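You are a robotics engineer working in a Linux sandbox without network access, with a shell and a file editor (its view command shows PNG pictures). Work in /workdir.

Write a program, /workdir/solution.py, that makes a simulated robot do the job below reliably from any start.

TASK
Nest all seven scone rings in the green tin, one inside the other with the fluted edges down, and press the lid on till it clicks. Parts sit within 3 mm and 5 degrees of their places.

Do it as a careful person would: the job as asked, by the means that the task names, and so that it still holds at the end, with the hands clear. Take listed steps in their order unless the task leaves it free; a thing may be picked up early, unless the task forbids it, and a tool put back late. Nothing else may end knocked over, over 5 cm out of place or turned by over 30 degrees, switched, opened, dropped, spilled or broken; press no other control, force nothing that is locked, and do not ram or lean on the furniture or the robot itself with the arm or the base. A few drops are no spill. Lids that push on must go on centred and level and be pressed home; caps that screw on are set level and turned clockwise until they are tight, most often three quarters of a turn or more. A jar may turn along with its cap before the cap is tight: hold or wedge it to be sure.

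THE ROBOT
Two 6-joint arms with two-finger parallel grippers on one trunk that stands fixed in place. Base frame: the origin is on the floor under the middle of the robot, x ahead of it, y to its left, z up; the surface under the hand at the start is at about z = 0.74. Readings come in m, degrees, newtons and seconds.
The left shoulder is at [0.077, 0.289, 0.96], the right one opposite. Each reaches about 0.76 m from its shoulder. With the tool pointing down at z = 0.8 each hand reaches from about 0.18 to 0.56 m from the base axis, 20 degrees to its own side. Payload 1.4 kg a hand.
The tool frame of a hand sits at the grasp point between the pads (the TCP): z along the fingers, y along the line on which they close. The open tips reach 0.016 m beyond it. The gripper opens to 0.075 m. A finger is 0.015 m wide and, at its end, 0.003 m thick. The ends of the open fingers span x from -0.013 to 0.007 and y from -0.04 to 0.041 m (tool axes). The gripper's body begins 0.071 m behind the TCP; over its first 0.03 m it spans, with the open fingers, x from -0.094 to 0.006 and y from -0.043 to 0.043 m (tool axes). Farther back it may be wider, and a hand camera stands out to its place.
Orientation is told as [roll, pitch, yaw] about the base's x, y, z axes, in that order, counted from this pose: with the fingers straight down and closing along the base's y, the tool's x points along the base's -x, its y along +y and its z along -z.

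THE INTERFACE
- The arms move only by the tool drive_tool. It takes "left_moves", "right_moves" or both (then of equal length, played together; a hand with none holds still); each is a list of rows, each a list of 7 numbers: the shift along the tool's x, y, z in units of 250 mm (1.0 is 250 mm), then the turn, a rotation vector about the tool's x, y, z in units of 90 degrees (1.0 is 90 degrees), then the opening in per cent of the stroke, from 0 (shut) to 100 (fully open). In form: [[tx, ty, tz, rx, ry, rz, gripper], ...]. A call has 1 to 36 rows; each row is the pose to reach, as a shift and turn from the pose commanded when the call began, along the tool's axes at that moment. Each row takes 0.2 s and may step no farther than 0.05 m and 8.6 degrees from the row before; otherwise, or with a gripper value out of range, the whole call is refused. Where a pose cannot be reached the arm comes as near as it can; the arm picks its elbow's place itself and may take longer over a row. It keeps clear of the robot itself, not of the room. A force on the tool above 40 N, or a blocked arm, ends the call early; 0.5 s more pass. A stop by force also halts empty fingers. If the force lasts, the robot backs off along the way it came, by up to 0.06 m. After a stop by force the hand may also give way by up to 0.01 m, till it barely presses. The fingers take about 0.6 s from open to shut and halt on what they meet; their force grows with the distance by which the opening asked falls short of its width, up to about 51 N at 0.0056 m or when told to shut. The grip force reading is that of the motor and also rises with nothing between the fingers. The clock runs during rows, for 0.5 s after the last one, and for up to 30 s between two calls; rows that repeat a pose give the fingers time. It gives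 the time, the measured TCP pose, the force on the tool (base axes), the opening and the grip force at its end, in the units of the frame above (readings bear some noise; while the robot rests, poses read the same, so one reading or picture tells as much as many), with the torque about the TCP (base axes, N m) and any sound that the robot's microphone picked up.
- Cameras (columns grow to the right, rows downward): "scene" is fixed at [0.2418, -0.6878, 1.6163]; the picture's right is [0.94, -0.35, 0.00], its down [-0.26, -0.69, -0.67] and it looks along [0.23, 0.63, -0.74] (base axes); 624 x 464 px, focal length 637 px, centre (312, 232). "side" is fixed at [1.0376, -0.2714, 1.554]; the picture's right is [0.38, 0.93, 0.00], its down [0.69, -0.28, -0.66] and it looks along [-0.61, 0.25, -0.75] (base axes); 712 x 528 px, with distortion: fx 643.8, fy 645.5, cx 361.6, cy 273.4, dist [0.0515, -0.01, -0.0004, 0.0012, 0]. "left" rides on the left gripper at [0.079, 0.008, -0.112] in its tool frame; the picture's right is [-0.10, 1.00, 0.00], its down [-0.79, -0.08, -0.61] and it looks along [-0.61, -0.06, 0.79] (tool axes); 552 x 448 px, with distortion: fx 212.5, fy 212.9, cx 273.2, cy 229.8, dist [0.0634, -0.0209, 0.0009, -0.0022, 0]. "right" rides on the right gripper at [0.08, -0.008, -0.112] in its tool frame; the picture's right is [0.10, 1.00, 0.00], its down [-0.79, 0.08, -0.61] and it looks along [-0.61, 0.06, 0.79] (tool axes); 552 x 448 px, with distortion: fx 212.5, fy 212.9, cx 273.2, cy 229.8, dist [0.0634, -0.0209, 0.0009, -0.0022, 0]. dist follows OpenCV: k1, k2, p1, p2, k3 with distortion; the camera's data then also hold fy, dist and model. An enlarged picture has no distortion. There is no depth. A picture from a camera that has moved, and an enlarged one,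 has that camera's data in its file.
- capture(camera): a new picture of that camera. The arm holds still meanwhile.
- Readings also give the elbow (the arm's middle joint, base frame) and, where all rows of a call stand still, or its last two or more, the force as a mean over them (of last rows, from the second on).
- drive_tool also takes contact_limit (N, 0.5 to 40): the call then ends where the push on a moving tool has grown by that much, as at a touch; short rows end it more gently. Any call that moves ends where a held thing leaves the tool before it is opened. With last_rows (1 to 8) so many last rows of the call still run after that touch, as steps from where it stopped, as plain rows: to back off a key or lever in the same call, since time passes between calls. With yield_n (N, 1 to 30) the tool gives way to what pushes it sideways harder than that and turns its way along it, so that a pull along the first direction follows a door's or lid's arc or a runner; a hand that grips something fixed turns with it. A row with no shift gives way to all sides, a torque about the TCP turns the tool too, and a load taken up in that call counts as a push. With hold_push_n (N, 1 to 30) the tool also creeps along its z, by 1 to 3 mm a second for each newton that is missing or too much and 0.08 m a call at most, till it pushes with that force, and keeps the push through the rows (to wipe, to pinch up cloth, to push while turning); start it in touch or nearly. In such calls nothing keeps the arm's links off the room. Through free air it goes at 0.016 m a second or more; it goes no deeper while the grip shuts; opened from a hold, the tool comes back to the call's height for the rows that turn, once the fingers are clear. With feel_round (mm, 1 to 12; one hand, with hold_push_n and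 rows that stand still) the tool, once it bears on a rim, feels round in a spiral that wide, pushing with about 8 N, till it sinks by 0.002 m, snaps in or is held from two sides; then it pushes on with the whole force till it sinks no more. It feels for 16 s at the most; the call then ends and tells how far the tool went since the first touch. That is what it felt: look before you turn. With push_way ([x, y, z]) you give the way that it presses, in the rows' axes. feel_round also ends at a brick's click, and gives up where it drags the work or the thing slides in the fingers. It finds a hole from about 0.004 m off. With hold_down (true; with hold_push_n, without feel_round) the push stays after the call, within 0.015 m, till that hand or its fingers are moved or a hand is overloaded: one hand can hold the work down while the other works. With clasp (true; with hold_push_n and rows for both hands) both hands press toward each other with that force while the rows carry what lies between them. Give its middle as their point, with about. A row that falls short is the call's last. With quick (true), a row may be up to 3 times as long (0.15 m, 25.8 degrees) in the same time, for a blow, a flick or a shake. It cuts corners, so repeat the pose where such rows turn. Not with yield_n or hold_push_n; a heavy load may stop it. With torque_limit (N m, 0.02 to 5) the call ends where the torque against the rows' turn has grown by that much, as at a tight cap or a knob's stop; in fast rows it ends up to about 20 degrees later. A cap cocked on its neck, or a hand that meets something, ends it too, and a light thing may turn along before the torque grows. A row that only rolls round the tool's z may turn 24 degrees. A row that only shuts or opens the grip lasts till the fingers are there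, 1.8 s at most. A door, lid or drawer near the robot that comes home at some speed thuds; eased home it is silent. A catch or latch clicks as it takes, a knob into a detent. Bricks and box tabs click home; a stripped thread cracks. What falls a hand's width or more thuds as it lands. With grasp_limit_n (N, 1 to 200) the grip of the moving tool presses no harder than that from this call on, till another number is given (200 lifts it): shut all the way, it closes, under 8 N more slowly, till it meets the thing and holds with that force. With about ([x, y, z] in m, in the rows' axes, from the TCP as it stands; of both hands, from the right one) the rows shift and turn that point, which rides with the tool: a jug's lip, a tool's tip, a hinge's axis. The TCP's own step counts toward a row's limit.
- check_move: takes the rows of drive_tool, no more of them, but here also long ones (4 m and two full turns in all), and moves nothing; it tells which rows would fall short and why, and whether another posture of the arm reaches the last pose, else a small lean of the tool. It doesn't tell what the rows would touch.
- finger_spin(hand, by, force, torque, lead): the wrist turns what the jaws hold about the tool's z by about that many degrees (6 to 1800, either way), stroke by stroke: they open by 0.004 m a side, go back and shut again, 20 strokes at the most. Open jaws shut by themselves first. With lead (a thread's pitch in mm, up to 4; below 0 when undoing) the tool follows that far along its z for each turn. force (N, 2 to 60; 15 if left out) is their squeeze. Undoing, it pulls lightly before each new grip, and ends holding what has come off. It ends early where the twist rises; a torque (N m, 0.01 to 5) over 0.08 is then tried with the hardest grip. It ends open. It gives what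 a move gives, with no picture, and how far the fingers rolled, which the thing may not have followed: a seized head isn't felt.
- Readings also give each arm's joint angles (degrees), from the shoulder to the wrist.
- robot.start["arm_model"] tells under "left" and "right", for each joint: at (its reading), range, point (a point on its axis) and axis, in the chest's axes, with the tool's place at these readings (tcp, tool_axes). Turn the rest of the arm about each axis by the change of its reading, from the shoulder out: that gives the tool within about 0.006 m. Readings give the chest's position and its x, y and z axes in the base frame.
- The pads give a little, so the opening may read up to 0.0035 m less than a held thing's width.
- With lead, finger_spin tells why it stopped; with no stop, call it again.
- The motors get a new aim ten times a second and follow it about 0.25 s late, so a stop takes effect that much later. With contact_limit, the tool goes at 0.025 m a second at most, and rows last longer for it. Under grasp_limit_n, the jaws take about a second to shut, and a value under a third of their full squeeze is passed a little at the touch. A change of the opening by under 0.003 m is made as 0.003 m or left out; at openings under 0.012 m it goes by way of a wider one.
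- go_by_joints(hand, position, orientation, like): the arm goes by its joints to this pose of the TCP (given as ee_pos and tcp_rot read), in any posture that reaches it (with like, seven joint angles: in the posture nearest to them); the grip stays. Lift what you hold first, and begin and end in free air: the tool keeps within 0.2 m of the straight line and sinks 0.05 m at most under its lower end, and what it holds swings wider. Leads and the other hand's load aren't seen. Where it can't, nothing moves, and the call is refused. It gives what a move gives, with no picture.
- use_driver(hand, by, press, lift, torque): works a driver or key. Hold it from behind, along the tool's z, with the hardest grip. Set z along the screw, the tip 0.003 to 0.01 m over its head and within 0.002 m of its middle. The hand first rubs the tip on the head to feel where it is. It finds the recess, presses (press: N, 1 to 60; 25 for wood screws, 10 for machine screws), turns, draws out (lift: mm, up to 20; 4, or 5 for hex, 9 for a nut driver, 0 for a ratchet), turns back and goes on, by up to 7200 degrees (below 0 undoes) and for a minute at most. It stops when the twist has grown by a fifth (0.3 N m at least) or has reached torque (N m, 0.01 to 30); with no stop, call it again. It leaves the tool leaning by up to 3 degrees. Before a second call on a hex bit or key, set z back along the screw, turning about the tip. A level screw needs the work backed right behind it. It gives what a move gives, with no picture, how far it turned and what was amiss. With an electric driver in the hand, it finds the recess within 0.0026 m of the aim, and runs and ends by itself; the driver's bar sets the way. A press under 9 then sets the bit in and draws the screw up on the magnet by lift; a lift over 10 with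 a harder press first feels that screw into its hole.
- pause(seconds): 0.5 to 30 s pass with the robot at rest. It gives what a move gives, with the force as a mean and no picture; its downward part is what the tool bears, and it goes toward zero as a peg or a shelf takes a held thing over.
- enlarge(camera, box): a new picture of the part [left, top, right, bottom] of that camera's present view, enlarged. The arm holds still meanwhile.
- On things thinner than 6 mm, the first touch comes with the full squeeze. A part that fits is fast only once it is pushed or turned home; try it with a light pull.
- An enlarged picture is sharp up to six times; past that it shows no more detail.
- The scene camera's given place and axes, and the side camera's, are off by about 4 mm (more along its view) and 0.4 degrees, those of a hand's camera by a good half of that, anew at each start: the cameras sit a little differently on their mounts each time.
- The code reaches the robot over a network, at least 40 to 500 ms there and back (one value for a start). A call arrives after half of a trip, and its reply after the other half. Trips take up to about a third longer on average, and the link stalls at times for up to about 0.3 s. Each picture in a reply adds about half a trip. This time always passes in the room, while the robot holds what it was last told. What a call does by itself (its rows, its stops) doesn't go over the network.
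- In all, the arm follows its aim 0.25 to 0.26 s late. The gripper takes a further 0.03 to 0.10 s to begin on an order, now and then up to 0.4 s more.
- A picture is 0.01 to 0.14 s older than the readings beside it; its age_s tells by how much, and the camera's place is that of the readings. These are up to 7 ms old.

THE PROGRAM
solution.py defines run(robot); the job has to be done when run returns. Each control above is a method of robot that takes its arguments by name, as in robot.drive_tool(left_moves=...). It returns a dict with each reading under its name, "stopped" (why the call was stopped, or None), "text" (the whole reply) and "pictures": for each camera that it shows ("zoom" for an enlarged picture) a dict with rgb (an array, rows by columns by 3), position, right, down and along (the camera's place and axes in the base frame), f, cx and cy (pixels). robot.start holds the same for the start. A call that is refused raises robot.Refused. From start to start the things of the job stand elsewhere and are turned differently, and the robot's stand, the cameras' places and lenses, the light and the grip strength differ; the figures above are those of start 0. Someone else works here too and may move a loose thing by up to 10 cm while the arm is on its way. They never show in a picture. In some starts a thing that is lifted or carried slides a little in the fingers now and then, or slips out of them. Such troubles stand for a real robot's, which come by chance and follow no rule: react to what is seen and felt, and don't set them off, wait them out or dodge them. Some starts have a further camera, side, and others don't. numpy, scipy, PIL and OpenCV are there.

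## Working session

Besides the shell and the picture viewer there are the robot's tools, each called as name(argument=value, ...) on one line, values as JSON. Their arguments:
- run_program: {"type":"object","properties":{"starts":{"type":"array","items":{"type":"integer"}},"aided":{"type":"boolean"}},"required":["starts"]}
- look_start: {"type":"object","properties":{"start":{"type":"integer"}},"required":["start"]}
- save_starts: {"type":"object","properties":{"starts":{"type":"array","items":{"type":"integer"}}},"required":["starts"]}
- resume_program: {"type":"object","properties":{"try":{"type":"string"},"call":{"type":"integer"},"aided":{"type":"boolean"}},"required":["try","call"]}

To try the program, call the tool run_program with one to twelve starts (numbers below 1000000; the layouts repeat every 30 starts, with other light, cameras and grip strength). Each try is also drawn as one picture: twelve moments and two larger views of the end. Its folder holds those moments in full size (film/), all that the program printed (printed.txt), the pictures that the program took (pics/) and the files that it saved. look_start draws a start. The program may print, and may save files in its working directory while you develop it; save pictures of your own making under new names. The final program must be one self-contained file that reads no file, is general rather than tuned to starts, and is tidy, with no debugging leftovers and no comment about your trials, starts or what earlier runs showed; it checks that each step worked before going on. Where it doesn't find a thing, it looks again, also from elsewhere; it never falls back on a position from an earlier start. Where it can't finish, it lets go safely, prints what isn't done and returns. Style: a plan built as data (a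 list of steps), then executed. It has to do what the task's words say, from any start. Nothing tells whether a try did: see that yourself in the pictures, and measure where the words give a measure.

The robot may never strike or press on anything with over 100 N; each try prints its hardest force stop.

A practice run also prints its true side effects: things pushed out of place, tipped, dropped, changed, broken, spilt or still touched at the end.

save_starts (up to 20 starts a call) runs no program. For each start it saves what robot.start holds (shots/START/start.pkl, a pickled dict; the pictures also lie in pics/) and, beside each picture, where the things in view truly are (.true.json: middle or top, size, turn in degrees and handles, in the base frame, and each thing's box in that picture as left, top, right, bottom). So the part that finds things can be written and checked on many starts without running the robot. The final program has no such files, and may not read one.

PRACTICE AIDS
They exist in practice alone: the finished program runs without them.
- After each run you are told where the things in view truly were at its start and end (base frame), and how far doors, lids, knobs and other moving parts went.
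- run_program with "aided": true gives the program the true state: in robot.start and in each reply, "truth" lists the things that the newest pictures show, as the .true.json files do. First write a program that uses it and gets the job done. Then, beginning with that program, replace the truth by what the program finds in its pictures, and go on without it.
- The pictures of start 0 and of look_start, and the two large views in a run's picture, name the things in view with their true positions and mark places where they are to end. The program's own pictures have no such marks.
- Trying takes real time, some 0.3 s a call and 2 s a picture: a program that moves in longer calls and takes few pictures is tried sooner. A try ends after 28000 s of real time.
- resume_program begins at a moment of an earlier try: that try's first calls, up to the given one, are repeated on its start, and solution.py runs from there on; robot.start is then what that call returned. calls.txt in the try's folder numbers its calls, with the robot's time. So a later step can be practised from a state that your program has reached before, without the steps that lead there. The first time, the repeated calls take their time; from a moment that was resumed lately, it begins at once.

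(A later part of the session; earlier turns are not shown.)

View /workdir/tmp/a.png

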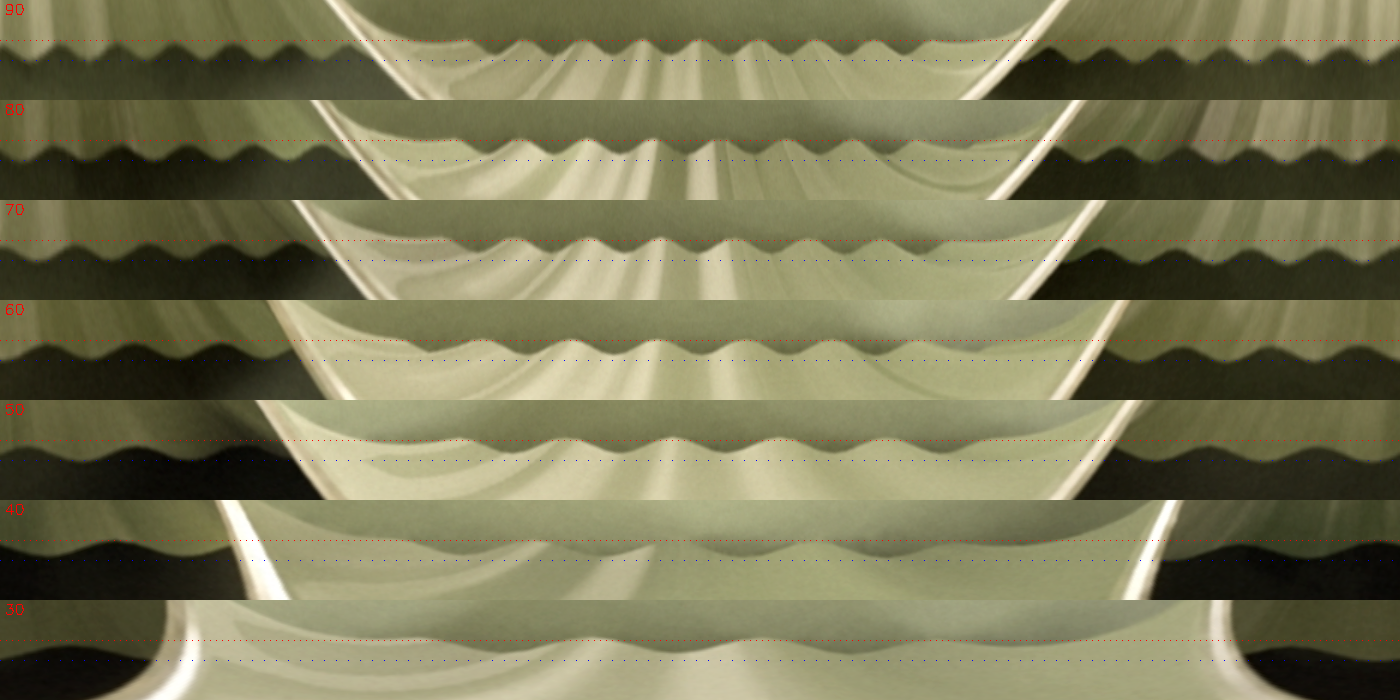

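```bash
cd /workdir && ls && wc -l src/* && cat src/10_geo.py src/20_vision.py src/25_parts.py
```

```text
dev
mk.sh
pics
runs
shots
solution.py
src
start0
tmp
  100 src/10_geo.py
  235 src/20_vision.py
  116 src/25_parts.py
  180 src/30_arm.py
  179 src/40_bench.py
  163 src/50_hands.py
  105 src/60_job.py
   36 src/90_run.py
 1114 total
"""Nests seven scone rings in their tin, the largest first, and presses the lid on.

Lengths are in metres and angles in radians unless a name says otherwise. A pose is a 4 x 4 matrix in the base frame.
"""
import itertools
from dataclasses import dataclass

import cv2
import numpy as np
from scipy import ndimage

MM = 0.001
DEG = np.pi / 180
UP = np.array([0.0, 0.0, 1.0])
TABLE = 0.74

# The fingers, in tool axes: where they end, their edge that faces the camera, and how they grow from the tip up.
TIP_Z = 16 * MM
FINGER_FRONT = 6.5 * MM
FINGERTIP = np.array([FINGER_FRONT, 0, TIP_Z])
FINGER_HEIGHTS = np.array([0.0, 26.7, 72.0]) * MM
FINGER_THICKNESS = np.array([2.95, 7.65, 27.0]) * MM
FINGER_BACK = np.array([-6.6, -28.1, -72.0]) * MM
STROKE = 75 * MM


# ------------------------------------------------------------------------------------------------------- geometry

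def turn(vector):
    return cv2.Rodrigues(np.array(vector, float))[0]


def turn_vector(rotation):
    return cv2.Rodrigues(np.ascontiguousarray(rotation))[0].ravel()


def frame(position, rotation=np.eye(3)):
    pose = np.eye(4)
    pose[:3, :3], pose[:3, 3] = rotation, position
    return pose


def moved(pose, shift, vector=(0, 0, 0)):
    """The pose shifted, and turned about its own origin, both along the base axes."""
    return frame(pose[:3, 3] + shift, turn(vector) @ pose[:3, :3])


def difference(goal, pose):
    """The shift and the turn that take the pose to the goal."""
    return np.r_[goal[:3, 3] - pose[:3, 3], turn_vector(goal[:3, :3] @ pose[:3, :3].T)]


def apply(pose, points):
    return points @ pose[:3, :3].T + pose[:3, 3]


def inverse(pose):
    return frame(-pose[:3, :3].T @ pose[:3, 3], pose[:3, :3].T)


def tool_axes(yaw, pitch=0.0, roll=0.0):
    return turn([0, 0, yaw]) @ turn([0, pitch, 0]) @ turn([roll, 0, 0]) @ np.diag([-1.0, 1.0, -1.0])


def bearing(vector):
    return np.arctan2(vector[1], vector[0])


def toward(angle):
    return np.array([np.cos(angle), np.sin(angle)])


def length(vector):
    return np.linalg.norm(vector, axis=-1)


def unit(vector):
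    return vector / (length(vector)[..., None] + 1e-12)


def arc(radius, z, start, end, count=96):
    """Points on a level arc, as dense as `count` points round a whole circle."""
    angles = np.linspace(start, end, max(round((end - start) * count / (2 * np.pi)), 4), endpoint=False)
    return np.c_[radius * toward(angles).T, np.full(len(angles), z)]


def circle(radius, z=0.0, count=96):
    return arc(radius, z, 0, 2 * np.pi, count)


def finger_section(height):
    """A finger's thickness and the x of its far edge at this height over its tip."""
    return np.interp(height, FINGER_HEIGHTS, FINGER_THICKNESS), np.interp(height, FINGER_HEIGHTS, FINGER_BACK)


def finger_corners(gap, side, heights):
    return np.array([[x, side * (gap / 2 + y), TIP_Z - height] for height in heights
                     for thickness, back in [finger_section(height)] for x in (FINGER_FRONT, back) for y in (0, thickness)])


# --------------------------------------------------------------------------------------------------------- vision

RIM = 1 * MM
PROFILE_STEP = 0.25 * MM


def soft(value, half):
    return value / (np.abs(value) + half)


def edge_response(kind, slope):
    """How much an outline of this kind shows. slope(d) gives brightness and greenness steps d further out."""
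    if kind == "ring":
        inner, outer = (soft(side * (slope(-side * RIM) + slope(-side * RIM / 2))[..., 0], 0.3) for side in (1, -1))
        return (np.maximum(inner, -0.3 * inner) + np.maximum(outer, -0.3 * outer)) / 2
    here = slope(0)
    bright, green = soft(here[..., 0], 0.25), soft(here[..., 1], 0.1)
    if kind == "tin":
        return 0.7 * np.maximum(green, 0) + 0.3 * np.abs(bright)
    if kind == "lid":
        return 0.5 * np.maximum(-green, 0) + 0.5 * np.maximum(bright, -0.4 * bright)
    return 0.6 * np.maximum(bright, -0.4 * bright) + 0.4 * np.maximum(green, 0)


def camera_pose(picture):
    u, _, vt = np.linalg.svd(np.c_[picture["right"], picture["down"], picture["along"]])
    return frame(picture["position"], u @ vt)


class View:
    """A picture with its camera's pose; a hand's picture also has the tool's pose at that moment."""

    def __init__(self, picture, pose=None, tool=None):
        self.picture, self.tool = picture, tool
        self.pose = camera_pose(picture) if pose is None else pose
        logs = np.log(picture["rgb"].astype(np.float32) + 20)
        self.layers = np.dstack([logs.mean(2), logs[..., 1] - logs[..., 0], logs[..., 1] - logs[..., 2]])
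        self.clear = np.zeros(logs.shape[:2], np.uint8)
        self.clear[3:-3, 3:-3] = 1

    def depth(self, points):
        return np.maximum((points - self.pose[:3, 3]) @ self.pose[:3, 2], 2 * MM)

    def project(self, points):
        picture = self.picture
        x, y = np.moveaxis((points - self.pose[:3, 3]) @ self.pose[:3, :2], -1, 0) / self.depth(points)
        if "dist" in picture:
            k1, k2, p1, p2, _ = picture["dist"]
            r = np.minimum(x * x + y * y, 3.0)
            k = 1 + k1 * r + k2 * r * r
            x, y = x * k + 2 * p1 * x * y + p2 * (r + 2 * x * x), y * k + p1 * (r + 2 * y * y) + 2 * p2 * x * y
        return np.stack([picture["cx"] + picture["f"] * x, picture["cy"] + picture.get("fy", picture["f"]) * y], -1) - 0.5

    def sample(self, pixels):
        return cv2.remap(self.layers, pixels.astype(np.float32), None, cv2.INTER_LINEAR, borderMode=cv2.BORDER_REPLICATE)

    def shows(self, pixels):
        return cv2.remap(self.clear, np.atleast_2d(pixels)[None].astype(np.float32) if pixels.ndim == 2
                         else pixels.astype(np.float32), None, cv2.INTER_NEAREST).reshape(pixels.shape[:-1]) > 0

    def cover(self, corners, margin=1.2 * MM):
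        """Marks what the convex body with these corners hides."""
        hull = cv2.convexHull(np.clip(self.project(corners), -3e4, 3e4).round().astype(np.int32))
        width = 1 + 2 * round(margin * self.picture["f"] / self.depth(corners).max())
        cv2.fillConvexPoly(self.clear, hull, 0)
        cv2.polylines(self.clear, [hull], True, 0, width)

    def cover_gripper(self, gap):
        for side, heights in itertools.product((1, -1), (FINGER_HEIGHTS[:2], FINGER_HEIGHTS[1:])):
            self.cover(apply(self.tool, finger_corners(gap, side, heights)))
        reach = 36 * MM + gap / 2
        self.cover(apply(self.tool, np.array(list(itertools.product((-0.094, 0.008), (-reach, reach), (-0.056, -0.15))))))

    def across(self, kind, points, reach):
        """The response along the normals of an outline, whose points run anticlockwise as the camera sees them."""
        pixels = self.project(points)
        along = unit(np.gradient(pixels, axis=0))
        outward = np.c_[-along[:, 1], along[:, 0]]
        scale = self.picture["f"] / self.depth(points)
        steps = round((reach + 3 * MM) / PROFILE_STEP)
        offsets = np.arange(-steps, steps + 1) * PROFILE_STEP
        rays = pixels[:, None] + outward[:, None] * np.outer(scale, offsets)[..., None]
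        profiles = sum(self.sample(rays + k * along[:, None]) for k in (-1.5, 0, 1.5)) / 3
        blur = max(1.2, 0.6 / np.median(scale) / PROFILE_STEP)
        slopes = ndimage.gaussian_filter1d(profiles, blur, axis=1, order=1, mode="nearest") * blur * 2.5
        response = edge_response(kind, lambda d: np.roll(slopes, -round(d / PROFILE_STEP), axis=1))
        return pixels, outward / scale[:, None], offsets, response

    def responses(self, kind, points):
        """The responses right on an outline, at those of its points that are in view."""
        pixels, _, offsets, response = self.across(kind, points, 0)
        return response[:, np.abs(offsets) < 0.4 * MM].max(1)[self.shows(pixels)]

    def fit(self, kinds, outlines, spreads, windows):
        """The x that lays outlines(x) on the picture's edges, given how far each of its numbers may be from zero."""
        x, prior = np.zeros(len(spreads)), np.diag(1 / np.square(spreads))
        for window in np.array(windows) * MM:
            varied = [outlines(x + 1e-5 * axis) for axis in np.eye(len(x))]
            rows, misses, weights = [], [], []
            for index, (kind, points) in enumerate(zip(kinds, outlines(x))):
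                pixels, normals, offsets, response = self.across(kind, points, window)
                best = (response * np.exp(-0.5 * (offsets / window) ** 2) * (np.abs(offsets) < 1.3 * window)).argmax(1)
                before, peak, after = (response[np.arange(len(best)), np.clip(best + k, 0, len(offsets) - 1)] for k in (-1, 0, 1))
                fraction = np.clip(0.5 * (before - after) / np.minimum(before - 2 * peak + after, -1e-6), -1, 1)
                others = self.project(np.array([other[index] for other in varied]))
                rows.append(np.sum((others - pixels) * normals, -1).T / 1e-5)
                misses.append(offsets[best] + fraction * PROFILE_STEP)
                weights.append(self.shows(pixels) * np.clip((peak - 0.08) / 0.4, 0, 1))
            rows, misses, weights = np.vstack(rows), np.concatenate(misses), np.concatenate(weights)
            step = np.zeros(len(x))
            for scale in (1.0, 0.6, 0.4, 0.3, 0.3):
                trust = weights / (1 + ((misses - rows @ step) / (scale * window)) ** 2) ** 2 / (0.5 * MM) ** 2
                step = np.linalg.solve(rows.T @ (rows * trust[:, None]) + prior, rows.T @ (trust * misses) - prior @ x)
            x += step
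        return x

    def fit_bead(self, outline, spreads):
        """Like fit, from close by and finer: centres outline(x) between the two edges of a ring's rolled rim."""
        x, prior = np.zeros(len(spreads)), np.diag(1 / np.square(spreads))
        offsets = np.arange(-30, 31) * RIM / 10
        for first in range(3):
            points = outline(x)
            pixels = self.project(points)
            along = unit(np.gradient(pixels, axis=0))
            outward = np.c_[-along[:, 1], along[:, 0]]

            def shift(others):
                return np.sum((self.project(others) - pixels) * outward, -1) / 1e-5

            scale = np.abs(shift(points + 1e-5 * unit(np.cross(points - self.pose[:3, 3], np.gradient(points, axis=0)))))
            rows = np.array([shift(outline(x + 1e-5 * axis)) / scale for axis in np.eye(len(x))]).T
            rays = pixels[:, None] + outward[:, None] * np.outer(scale, offsets)[..., None]
            profiles = sum(self.sample(rays + k * along[:, None]) for k in range(-2, 3)) / 5
            blur = 1.2 / np.median(scale) / (RIM / 10)
            slopes = ndimage.gaussian_filter1d(profiles, blur, axis=1, order=1, mode="nearest") * blur * 2.5
            edges = soft(length(slopes * [1, 1.4, 1.4]), 0.02)
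            seen, step = self.shows(pixels), np.zeros(len(x))
            likelihood = np.exp(4 * sum(ndimage.shift(edges, (0, side * 9.5), order=1, mode="nearest") for side in (1, -1)))
            for width in np.repeat((0.5, 0.4, 0.3, 0.2, 0.15)[first:], 4) * MM:
                weights = likelihood * np.exp(-0.5 * ((offsets - (rows @ step)[:, None]) / width) ** 2) + 1e-30
                misses, trust = weights @ offsets / weights.sum(1), seen / (0.25 * MM) ** 2
                step = np.linalg.solve(rows.T @ (rows * trust[:, None]) + prior, rows.T @ (trust * misses) - prior @ x)
            x += step
        return x

    def flatten(self, plane, half, cell):
        """The picture as seen square on to a plane, around that plane's origin, and where it is in view."""
        axis = np.arange(-round(half / cell), round(half / cell) + 1) * cell
        points = apply(plane, np.dstack([*np.meshgrid(axis, axis), np.zeros((len(axis),) * 2)]))
        pixels = self.project(points)
        return self.sample(pixels), self.shows(pixels) & (self.depth(points) > 0.05), axis

    def circles(self, kind, radii, plane, half, cell=0.5 * MM, count=3):
        """For each radius the likeliest circles of this kind in a plane: lists of (score, centre)."""
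        pad = int((max(radii) + 2 * RIM) / cell) + 2
        layers, seen, axis = self.flatten(plane, half + pad * cell, cell)
        blur = max(0.8, 0.6 * self.depth(plane[:3, 3]) / self.picture["f"] / cell)
        dx, dy = (ndimage.gaussian_filter(layers[..., :2], (blur, blur, 0), order=order) * blur * 2.5
                  for order in ((0, 1, 0), (1, 0, 0)))

        def shifted(image, offset):
            matrix = np.float32([[1, 0, offset[0] / cell], [0, 1, offset[1] / cell]])
            return cv2.warpAffine(image, matrix, image.shape[1::-1], flags=cv2.INTER_LINEAR | cv2.WARP_INVERSE_MAP)

        size = len(axis) - 2 * pad
        sums, counts = np.zeros((2, len(radii), size, size), np.float32)
        for angle in np.arange(48) * np.pi / 24:
            c, s = toward(angle).astype(np.float32)
            slope = dx * c + dy * s
            response = edge_response(kind, lambda d: shifted(slope, d * toward(angle)) if d else slope)
            response = (response - 0.6 * np.abs(soft(dy[..., 0] * c - dx[..., 0] * s, 0.25))) * seen
            for index, radius in enumerate(radii):
                i, j = np.round(pad + radius * toward(angle) / cell).astype(int)
                sums[index] += response[j:j + size, i:i + size]
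                counts[index] += seen[j:j + size, i:i + size]
        found = []
        for scores in sums / np.sqrt(48 * np.maximum(counts, 24)):
            rows, columns = np.nonzero(scores == cv2.dilate(scores, np.ones((9, 9), np.uint8)))
            best = np.argsort(-scores[rows, columns])[:count]
            found.append([(float(scores[r, c]), apply(plane, np.array([axis[c + pad], axis[r + pad], 0])))
                          for r, c in zip(rows[best], columns[best])])
        return found


def distinct(candidates, apart=0.01):
    """Of (score, point) pairs, the best ones that lie apart, the very best first."""
    kept = []
    for score, point in sorted(candidates, key=lambda candidate: -candidate[0]):
        if all(length(point - other) > apart for _, other in kept):
            kept.append((score, point))
    return kept


def finger_outlines(gap):
    """The edges of the open fingers that stand out against the table, in tool axes."""
    outlines = []
    for side in (1, -1):
        def point(height, back, outer):
            thickness, far = finger_section(height)
            return np.array([far if back else FINGER_FRONT, side * (gap / 2 + (thickness if outer else 0.025 * height)), TIP_Z - height])
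        tip = np.linspace(point(0, False, True), point(0, False, False), 9)[3:7]
        edges = [np.linspace(point(56 * MM, False, True), point(30 * MM, False, True), 12),
                 np.linspace(point(24 * MM, False, True), point(2 * MM, False, True), 14), tip,
                 np.linspace(point(0, False, False), point(0, True, False), 8)[1:-1],
                 np.linspace(point(3 * MM, True, False), point(26 * MM, True, False), 12)]
        outlines += [edge[::side] for edge in edges]
    return outlines




def enlarged(robot, camera, whole, points):
    """An enlarged picture that holds these points, which the view `whole` of that camera locates."""
    size = np.array(whole.clear.shape[::-1])
    pixels = np.clip(whole.project(points), 0, size)
    half = size * np.clip(np.max(np.ptp(pixels, axis=0) / size), 1 / 5, 1) / 2
    middle = np.clip((pixels.min(0) + pixels.max(0)) / 2, half, size - half)
    box = np.r_[middle - half, middle + half].round().astype(int).tolist()
    return robot.enlarge(camera=camera, box=box)["pictures"]["zoom"]


def mosaic(robot, camera, split):
    """A sharp picture of all that a camera sees, pieced together from enlarged ones."""
    whole = robot.start["pictures"][camera]
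    size = np.array(whole["rgb"].shape[1::-1])
    picture = {key: split * whole[key] for key in ("f", "cx", "cy")}
    picture["rgb"] = np.zeros((*split * size[::-1], 3), np.uint8)
    for corner in np.array(list(itertools.product(range(split), repeat=2))):
        box = np.clip([corner * size // split - 4, (corner + 1) * size // split + 4], 0, size)
        tile = robot.enlarge(camera=camera, box=box.ravel().tolist())["pictures"]["zoom"]
        scale = picture["f"] / tile["f"]
        shift = [picture[key] - scale * tile[key] + (scale - 1) / 2 for key in ("cx", "cy")]
        cv2.warpAffine(tile["rgb"], np.c_[np.eye(2) * scale, shift], (split * size).tolist(), picture["rgb"],
                       borderMode=cv2.BORDER_TRANSPARENT)
    return {**tile, **picture}
# ---------------------------------------------------------------------------------------------------------- parts

TIN_FLOOR = 4 * MM
LABEL_TOP, LABEL_BOTTOM = 27.3 * MM, 3 * MM
KNOB_WIDTH = 23 * MM
LID_SHUT = 31.5 * MM
ENOUGH_SUPPORT = {"ring": 0.42, "tin": 0.25, "lid": 0.22}


@dataclass(eq=False)
class Part:
    """A round thing. Its frame sits in the middle of its foot; rim is the radius and the height of its top edge."""
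    name: str
    kind: str
    radius: float
    height: float
    rim: tuple
    place: np.ndarray = None

    def bounds(self, pose, margin=12 * MM):
        return apply(pose, np.vstack([circle(self.radius + margin, z, 12) for z in (0, self.height)]))

    def displaced(self, pose, x):
        """The pose shifted by x[:3] and tilted by x[3:5] about the middle of the rim."""
        pivot = frame(UP * self.rim[1])
        return moved(pose @ pivot, x[:3], [x[3], x[4], 0]) @ inverse(pivot)

    def edges(self, eye):
        """The kinds and the points of the outlines that an eye sees, all in the part's frame."""
        near = bearing(eye)
        if self.kind == "ring":
            return [("ring", circle(*self.rim))]
        side = np.arccos(min(self.radius / length(eye[:2]), 0.9))
        if self.kind == "lid":
            return [("lid", arc(*self.rim, near + side, near - side + 2 * np.pi)),
                    ("lid", arc(self.rim[0], 0, near - side, near + side))]
        return [("tin", circle(*self.rim))] + [(kind, arc(self.radius, z, near - 0.85 * side, near + 0.85 * side))
                                               for kind, z in (("lid", LABEL_TOP), ("tin", LABEL_BOTTOM))]

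    def hide(self, view, pose):
        """Marks what the part hides in a view."""
        top, bottom = (apply(pose, circle(self.radius, z, 24)) for z in (self.rim[1], 0))
        if self.kind == "lid":
            view.cover(np.vstack([top, bottom]), 2 * MM)
        else:
            for index in range(24):
                view.cover(np.vstack([top[[index - 1, index]], bottom[[index - 1, index]]]), 2 * MM)


def scone_ring(diameter):
    radius, height = diameter * MM / 2, 32 * MM
    return Part(f"the {diameter} mm ring", "ring", radius, height, (radius - RIM, height - RIM))


@dataclass
class Sighting:
    """Where a part's foot is, how well the picture bears that out, and where the rings inside it stand."""
    pose: np.ndarray
    support: float
    inside: dict

    @property
    def point(self):
        return self.pose[:3, 3]


def refine(view, part, guess, spread=4 * MM, tilt=0.8 * DEG, inside=None, windows=(2.5, 1.5, 1, 0.7)):
    """Fits a part's outlines to a view. `inside` gives rings in it with their offsets and how sure those are."""
    inside = inside or {}
    eye = apply(inverse(guess), view.pose[:3, 3])
    edges = part.edges(eye)
    own = len(edges)
    for ring, (offset, _) in inside.items():
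        rim = arc(*ring.rim, bearing(eye), bearing(eye) + 2 * np.pi) + apply(inverse(guess), guess[:3, 3] + np.r_[offset, TIN_FLOOR])
        crossing = rim + (eye - rim) * (part.height - rim[0, 2]) / (eye[2] - rim[0, 2])
        edges.append(("ring", rim[length(crossing[:, :2]) < part.rim[0] - RIM]))

    def outlines(x):
        body = part.displaced(guess, x)
        shifts = np.vstack([np.zeros((own, 2)), x[5:].reshape(-1, 2)])
        return [apply(body, points) + np.r_[shift, 0] for (_, points), shift in zip(edges, shifts)]

    kinds = [kind for kind, _ in edges]
    spreads = np.r_[np.broadcast_to(spread, 3), tilt, tilt, np.repeat([doubt for _, doubt in inside.values()], 2)]
    x = view.fit(kinds, outlines, spreads, windows)
    responses = [view.responses(kind, points) for kind, points in zip(kinds, outlines(x))]
    return Sighting(part.displaced(guess, x), mean_support(np.concatenate(responses[:own]), 30),
                    {ring: (offset + shift, mean_support(seen, 12)) for (ring, (offset, _)), shift, seen
                     in zip(inside.items(), x[5:].reshape(-1, 2), responses[own:])})


def sharpen(view, part, pose, tilt):
    """A part's pose with its distance from the camera measured as well as can be."""
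    if part.kind != "ring":
        return pose
    rim = circle(part.rim[0] + 0.1 * MM, part.rim[1], 160)
    return part.displaced(pose, view.fit_bead(lambda x: apply(part.displaced(pose, x), rim), [4 * MM] * 3 + [tilt] * 2))


def mean_support(responses, least):
    return float(responses.sum() / max(len(responses), least))


def sight(view, part, guess, reach, rise=8 * MM, tilt=0.8 * DEG):
    """The best fit of a part within `reach` sideways and `rise` up or down from a guess."""
    eye = view.pose[:3, 3]
    plane = guess @ frame(UP * part.rim[1])
    share = rise / abs((eye - plane[:3, 3]) @ plane[:3, 2])
    scales = 1 + np.linspace(-share, share, 1 + 2 * round(share * part.rim[0] / (0.8 * MM))) * (share * part.rim[0] > 0.4 * MM)
    found = view.circles(part.kind, part.rim[0] * scales, plane, reach, 0.5 * MM if reach < 0.04 else MM, 2)
    likeliest = sorted([(score, eye + (centre - eye) / scale) for scale, circles in zip(scales, found) for score, centre in circles],
                       key=lambda candidate: -candidate[0])[:3]
    guesses = [guess] + [moved(guess, centre - plane[:3, 3]) for _, centre in likeliest]
    return max((refine(view, part, start, [4 * MM, 4 * MM, rise / 2], tilt) for start in guesses), key=lambda fit: fit.support)
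```

```bash
cd /workdir && cat src/30_arm.py src/40_bench.py
```

```text
# ----------------------------------------------------------------------------------------------------------- arms

JOINT_MARGINS = np.array([[5, 5, 28, 6, 5, 5], [5, 5, 12, 6, 5, 5]]).T * DEG
STRAIGHT_ELBOW = 14 * DEG
NEAREST = 0.2
JOINT_DOUBT = 2.5 * DEG


class Trouble(Exception):
    """A step did not go as planned."""


class Arm:
    """One arm. Its poses are true ones: the readings corrected by the joints' offsets, as far as they are known."""

    def __init__(self, robot, name):
        self.robot, self.name = robot, name
        start = robot.start
        model = {key: np.array(value) for key, value in start["arm_model"][name].items()}
        chest = frame(start["chest position"], np.array(start["chest axes"]).T)
        self.real = length(model["axis"]) > 0.5
        self.points = apply(chest, model["point"][self.real])
        self.axes = model["axis"][self.real] @ chest[:3, :3].T
        self.limits = model["range"][self.real] * DEG
        self.model_joints = model["at"][self.real] * DEG
        self.model_pose = chest @ frame(model["tcp"], model["tool_axes"].T)
        self.base = self.points[0, :2]
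        self.side = np.sign(self.base[1])
        self.offsets, self.doubt = np.zeros(6), np.eye(6) * JOINT_DOUBT ** 2
        self.take(start)
        self.aim, self.opening = self.reading, STROKE
        self.given_mount = inverse(self.reading) @ camera_pose(start["pictures"][name])
        self.mount = self.given_mount

    def chain(self, joints):
        """The tool's pose at these joint angles, and its Jacobian."""
        motion, axes, points = np.eye(4), [], []
        for axis, point, angle in zip(self.axes, self.points, joints - self.model_joints):
            axes.append(motion[:3, :3] @ axis)
            points.append(apply(motion, point))
            rotation = turn(axis * angle)
            motion = motion @ frame(point - rotation @ point, rotation)
        pose = motion @ self.model_pose
        return pose, np.c_[np.cross(axes, pose[:3, 3] - np.array(points)), axes].T

    def solve(self, pose):
        """The joint angles with the elbow up that give this true pose, or None."""
        joints = np.array([0, 40, 80, 55, 90, 0]) * DEG
        joints[0] = bearing(pose[:2, 3] - self.base) * np.sign(self.axes[0, 2])
        for _ in range(20):
            reached, jacobian = self.chain(joints + self.offsets)
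            miss = difference(pose, reached)
            if length(miss) < 0.5 * MM:
                return joints
            step = np.linalg.solve(jacobian.T @ jacobian + 1e-5 * np.eye(6), jacobian.T @ miss)
            joints = np.clip(joints + step / max(1, 2 * np.abs(step).max()), *self.limits.T)
            joints[2] = max(joints[2], STRAIGHT_ELBOW + 4 * DEG)
        return None

    def reaches(self, pose):
        joints = self.solve(pose)
        return joints is not None and np.all(np.abs(joints[:, None] - self.limits) > JOINT_MARGINS)

    def stance(self, point, lean=0.0, twist=0.0):
        """The pose at this point with the fingers leaning away from the arm's base."""
        return frame(point, tool_axes(bearing(point[:2] - self.base) + twist, -lean))

    def polar(self, distance, angle, z, lean=0.0, twist=0.0):
        return self.stance(np.r_[self.base + distance * toward(angle), z], lean, twist)

    def error(self, joints, offsets=None):
        """The motion that takes a read pose to the true one."""
        return self.chain(joints + (self.offsets if offsets is None else offsets))[0] @ inverse(self.chain(joints)[0])

    @property
    def pose(self):
        return self.error(self.joints) @ self.reading

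    @property
    def tip_height(self):
        return apply(self.pose, FINGERTIP)[2]

    def upright(self, foot):
        """The pose of a part that stands at this point, with its x away from the arm's base."""
        return frame(foot, turn(UP * bearing(foot[:2] - self.base)))

    def sensitivity(self, point):
        """How a point that the hand's camera sees, and the level there, move with the joints' offsets."""
        pose, jacobian = self.chain(self.joints + self.offsets)
        return np.vstack([jacobian[:3] + np.cross(jacobian[3:].T, point - pose[:3, 3]).T, jacobian[3:5]])

    def learn(self, seen, foot, errors):
        """Corrects the offsets by a part that was seen in one pose and truly stands upright at `foot`."""
        rows = self.sensitivity(seen[:3, 3])
        gain = self.doubt @ rows.T @ np.linalg.inv(rows @ self.doubt @ rows.T + np.diag(np.square(errors)))
        step = gain @ np.r_[foot - seen[:3, 3], np.cross(seen[:3, 2], UP)[:2]]
        self.offsets, self.doubt = self.offsets + step, self.doubt - gain @ rows @ self.doubt
        return seen[:3, 3] + rows[:3] @ step

    def take(self, reply):
        roll, pitch, yaw = np.array(reply[self.name + "_tcp_rot"]) * DEG
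        self.reading = frame(reply[self.name + "_ee_pos"], tool_axes(yaw, pitch, roll))
        self.joints = np.array(reply[self.name + "_joint angles"])[self.real] * DEG
        self.gap = reply[self.name + "_finger_gap"]
        self.force = np.array(reply[self.name + "_ft_force"])
        self.reply = reply

    def drive(self, aims, opening=None):
        """Plays aims for the readings, one a row."""
        self.opening = self.opening if opening is None else float(np.clip(opening, 0, STROKE))
        for first in range(0, len(aims), 36):
            part = aims[first:first + 36]
            steps = [inverse(self.aim) @ aim for aim in part]
            rows = [[*step[:3, 3] / 0.25, *turn_vector(step[:3, :3]) / (90 * DEG), 100 * self.opening / STROKE] for step in steps]
            self.take(self.robot.drive_tool(**{self.name + "_moves": np.array(rows).tolist()}))
            self.aim = part[-1]
            ended = self.reply["stopped"] or ("out of reach" if "out of reach" in self.reply["text"] else None)
            if ended:
                self.aim = self.reading
                raise Trouble(f"the {self.name} arm stopped short ({ended})")

    def route(self, poses, pace):
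        """Aims along straight lines through these true poses; the tool turns with its bearing from the base."""
        def radial(point):
            return turn(UP * bearing(point[:2] - self.base))

        aims, sag = [self.aim], np.clip(self.aim[2, 3] - self.reading[2, 3], 0, 12 * MM)
        for pose in poses:
            joints = self.solve(pose)
            start, end = aims[-1], moved(inverse(self.error(self.joints if joints is None else joints)) @ pose, UP * sag)
            first, last = (radial(aim[:3, 3]).T @ aim[:3, :3] for aim in (start, end))
            points = np.linspace(start[:3, 3], end[:3, 3], 200)
            distances = length(points[:, :2] - self.base)
            widening = np.maximum(min(NEAREST, distances[0], distances[-1]) / distances, 1)
            points[:, :2] = self.base + (points[:, :2] - self.base) * widening[:, None]
            path = [frame(point, radial(point) @ turn(turn_vector(last @ first.T) * share) @ first)
                    for point, share in zip(points, np.linspace(0, 1, len(points)))]
            steps = np.array([difference(*pair) for pair in zip(path[1:], path)])
            effort = np.r_[0, np.cumsum(np.maximum(length(steps[:, :3]) / pace, length(steps[:, 3:]) / (7 * DEG)))]
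            marks = np.linspace(0, effort[-1], int(effort[-1]) + 2)[1:-1]
            aims += [path[index] for index in np.searchsorted(effort, marks)] + [end]
        return aims[1:]

    def go(self, *poses, opening=None, pace=0.04):
        aims = self.route(poses, pace)
        self.drive(aims + aims[-1:], opening)

    def nudge(self, shift, vector=np.zeros(3)):
        count = 2 + int(max(length(shift) / 0.012, length(vector) / (4 * DEG)))
        self.drive([moved(self.aim, shift * share, vector * share) for share in np.arange(1, count + 1) / count])

    def steer(self, goal):
        """Moves the aim by what still lies between the tool and a pose close by."""
        miss = difference(goal, self.pose)
        self.nudge(miss[:3], miss[3:] * (length(miss[3:]) > 1.2 * DEG))

    def grip(self, opening):
        self.drive([self.aim] * 2, opening)

    def look(self, points=None):
        """A view from the hand: enlarged around the given points, or else of everything."""
        if points is None:
            picture = mosaic(self.robot, self.name, 2)
        else:
            picture = enlarged(self.robot, self.name, View(self.robot.start["pictures"][self.name], self.pose @ self.mount), points)
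        tool = self.error(self.joints) @ camera_pose(picture) @ inverse(self.given_mount)
        return View(picture, tool @ self.mount, tool)

    def mount_error(self):
        """How far the hand's camera sits from where it is thought to, by the open fingers in its picture."""
        edges = finger_outlines(self.gap)
        view = self.look(apply(self.pose, np.vstack(edges)))
        return view.fit(["finger"] * len(edges), lambda x: [apply(view.tool, edge - x) for edge in edges],
                        [4 * MM] * 3, (8, 5, 3, 2, 1, 0.7, 0.7))

    def inspect(self, points=None):
        """A view in which the gripper itself is masked."""
        view = self.look(points)
        view.cover_gripper(self.gap)
        return view
# ------------------------------------------------------------------------------------------------ finding the parts

FARTHEST = 0.8
TRAVEL_TIPS = TABLE + 0.09
LOOKOUT_Z = 0.93
SURE_HINT, FAINT_HINT = 0.38, 0.15

# Places for a hand that has no work: distance from its base, bearing toward the robot's middle, and height.
OUT_OF_THE_PICTURE = {"left": (0.22, 35 * DEG, 0.96), "right": (0.22, 35 * DEG, 0.96)}
OUT_OF_THE_WAY = {"left": (0.2, 0, 0.96), "right": (0.2, -30 * DEG, 0.96)}


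class Bench:
    """The arms, and what is known of the parts' places."""

    def __init__(self, robot):
        self.robot = robot
        self.arms = [Arm(robot, name) for name in ("left", "right")]
        self.tin = Part("the tin", "tin", 51 * MM, 40 * MM, (49.8 * MM, 39.8 * MM))
        self.lid = Part("the lid", "lid", 55 * MM, 33 * MM, (54.5 * MM, 10.5 * MM))
        self.rings = [scone_ring(diameter) for diameter in range(90, 20, -10)]
        self.standing = [self.tin, *self.rings, self.lid]
        self.hints = {part: [] for part in self.standing}
        self.bare = []
        self.calibrated, self.parked = set(), set()

    def known(self, besides=None):
        return [part for part in self.standing if part.place is not None and part is not besides]

    def room(self, part, places):
        """The gap between the part, were it at these places, and its nearest neighbour."""
        return np.min([length(places - other.place) - other.radius for other in self.known(part)] + [np.ones(places.shape[:-1])],
                      axis=0) - part.radius

    def nearest_arm(self, place):
        return min(self.arms, key=lambda arm: length(place - arm.base))

    def travel(self, arm, pose, opening=None):
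        """Takes an empty hand to a pose, high over the parts."""
        def raised(low):
            return moved(low, UP * max(TRAVEL_TIPS - apply(low, FINGERTIP)[2], 0))

        self.parked.discard(arm)
        if arm.tip_height < TRAVEL_TIPS - 0.02:
            arm.go(raised(arm.pose), pace=0.02)
        arm.go(raised(pose), pose, opening=opening)

    def park(self, arm, parks=OUT_OF_THE_WAY):
        distance, inward, z = parks[arm.name]
        self.travel(arm, arm.polar(distance, -arm.side * inward, z))
        if parks is OUT_OF_THE_WAY:
            self.parked.add(arm)

    def park_both(self, parks=OUT_OF_THE_WAY):
        for arm in sorted(self.arms, key=lambda arm: arm.side * arm.pose[1, 3]):
            if not (arm in self.parked and parks is OUT_OF_THE_WAY):
                self.park(arm, parks)

    def use(self, arm):
        """Clears the way for this arm, and calibrates it before its first work."""
        for other in set(self.arms) - self.parked - {arm}:
            self.park(other)
        if arm not in self.calibrated:
            self.calibrate(arm)

    def note_hints(self, view, parts, middle, half):
        """Adds the places where a view suggests these parts; a place that two views suggest gains."""
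        for kind in ENOUGH_SUPPORT:
            group = [part for part in parts if part.kind == kind]
            if not group:
                continue
            plane = frame(np.r_[middle, TABLE + group[0].rim[1]])
            for part, circles in zip(group, view.circles(kind, [part.rim[0] for part in group], plane, half, MM, 4)):
                old = self.hints[part]
                new = [(score, centre[:2]) for score, centre in circles
                       if score > FAINT_HINT and length(centre[:2] - self.nearest_arm(centre[:2]).base) < FARTHEST]
                both = [(max(a, b) + min(a, b) / 3, (p + q) / 2) for a, p in old for b, q in new if length(p - q) < 0.025]
                self.hints[part] = distinct(old + new + both, 0.025)

    def survey(self, parts, parks):
        """Looks for these parts with the fixed cameras."""
        self.park_both(parks)
        self.hints.update({part: [] for part in parts})
        for camera in sorted(set(self.robot.start["pictures"]) - {arm.name for arm in self.arms}):
            self.note_hints(View(mosaic(self.robot, camera, 3)), parts, [0.5, 0.1], 0.6)

    def look_over(self):
        for parks in (OUT_OF_THE_PICTURE, OUT_OF_THE_WAY):
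            missing = [part for part in self.standing if part.place is None]
            self.survey(missing, parks)
            for part in missing:
                if part is not self.lid and self.hints[part] and self.hints[part][0][0] > SURE_HINT:
                    part.place = self.hints[part].pop(0)[1]
            if len(self.known()) >= 4:
                return
        raise Trouble("the fixed cameras show too few of the parts")

    def lookout(self, arm, place, twist=0.0):
        """A high pose with a clear view of a place. The arm swings out no farther than parts are known to lie."""
        bearings = [bearing(spot - arm.base) for spot in self.bare + [part.place for part in self.known()]] + [0]
        heading = toward(np.clip(bearing(place - arm.base), min(bearings), max(bearings)))
        for distance in np.linspace(np.clip(length(place - arm.base) - 0.07, 0.24, 0.5), 0.24, 6):
            way = place - arm.base - (distance - 0.1) * heading
            lean = np.clip(np.arctan2(length(way), 0.27) - 20 * DEG, 0, 35 * DEG)
            pose = frame(np.r_[arm.base + distance * heading, LOOKOUT_Z], tool_axes(bearing(way), -lean) @ turn(UP * twist))
            if arm.reaches(pose):
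                break
        return pose

    def glance(self, arm, part, place, twist=0.0):
        """Looks at a place from above. Returns where the part stands there, or None; what is seen tunes the arm."""
        self.travel(arm, self.lookout(arm, place, twist), STROKE)
        foot = np.r_[place, TABLE]
        rows = arm.sensitivity(foot)
        doubts = np.sqrt(np.diag(rows @ arm.doubt @ rows.T))
        reach = 25 * MM + 1.5 * doubts[:2].max()
        view = arm.inspect(part.bounds(frame(foot), reach))
        seen = sight(view, part, frame(foot), reach, min(8 * MM + 2 * doubts[2], 20 * MM), 3 * DEG)
        if seen.support < ENOUGH_SUPPORT[part.kind] or abs(seen.point[2] - TABLE) > 10 * MM + 2 * doubts[2]:
            return None
        tilt = 0.4 * DEG + 0.02 * DEG / part.radius
        sideways = 5 * MM if length(seen.point[:2] - place) < 12 * MM + 3 * doubts[:2].max() else 1.0
        return arm.learn(sharpen(view, part, seen.pose, 3 * DEG), foot, [sideways, sideways, 3 * MM, tilt, tilt])[:2]

    def calibrate(self, arm):
        """Finds where the hand's camera sits, and the joints' offsets from how it sees the parts."""
        parts = sorted(self.known(self.lid), key=lambda part: length(part.place - arm.base))[:6]
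        errors, twists = [], np.array([20, 0, -20]) * DEG
        for twist in twists:
            self.travel(arm, self.lookout(arm, parts[0].place, twist), STROKE)
            errors.append(arm.mount_error())
        arm.mount = frame(np.median(errors, axis=0)) @ arm.mount
        sightings = 0
        for _, part, twist in zip(range(9), itertools.cycle(parts), itertools.cycle(twists[::-1])):
            sightings += self.glance(arm, part, part.place, twist) is not None
            if sightings == 4:
                return self.calibrated.add(arm)
        raise Trouble(f"the {arm.name} hand's camera does not show the parts where they should be")

    def scan(self, part, place):
        """Looks for a part all round a place with a hand's camera."""
        arm = self.nearest_arm(place)
        self.use(arm)
        self.travel(arm, self.lookout(arm, place), 0)
        self.hints[part] = []
        self.note_hints(arm.inspect(), [part], place, 0.3)

    def guesses(self, part):
        """Places where a part may be, from ever more thorough looks."""
        def hinted():
            hints, self.hints[part] = self.hints[part], []
            return [place for _, place in hints if self.room(part, place) > -5 * MM][:2]

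        last = part.place
        if last is not None:
            yield last
            self.scan(part, last)
        yield from hinted()
        for parks in (OUT_OF_THE_WAY, OUT_OF_THE_PICTURE):
            self.survey([part], parks)
            yield from hinted()
        for _, place in distinct([(other.radius, other.place) for other in self.known(part)] + [(0, spot) for spot in self.bare], 0.12):
            self.scan(part, place)
            yield from hinted()

    def find(self, part):
        for guess in self.guesses(part):
            arm = self.nearest_arm(guess)
            self.use(arm)
            place = self.glance(arm, part, guess)
            if place is not None and self.room(part, place) > -5 * MM:
                part.place = place
                return self.bare.append(place)
        raise Trouble(f"{part.name} is nowhere to be seen")

    def find_all(self):
        unknown = [part for part in self.standing if part.place is None]
        for part in sorted(self.known(), key=lambda part: part.place[1]) + unknown:
            self.find(part)
```

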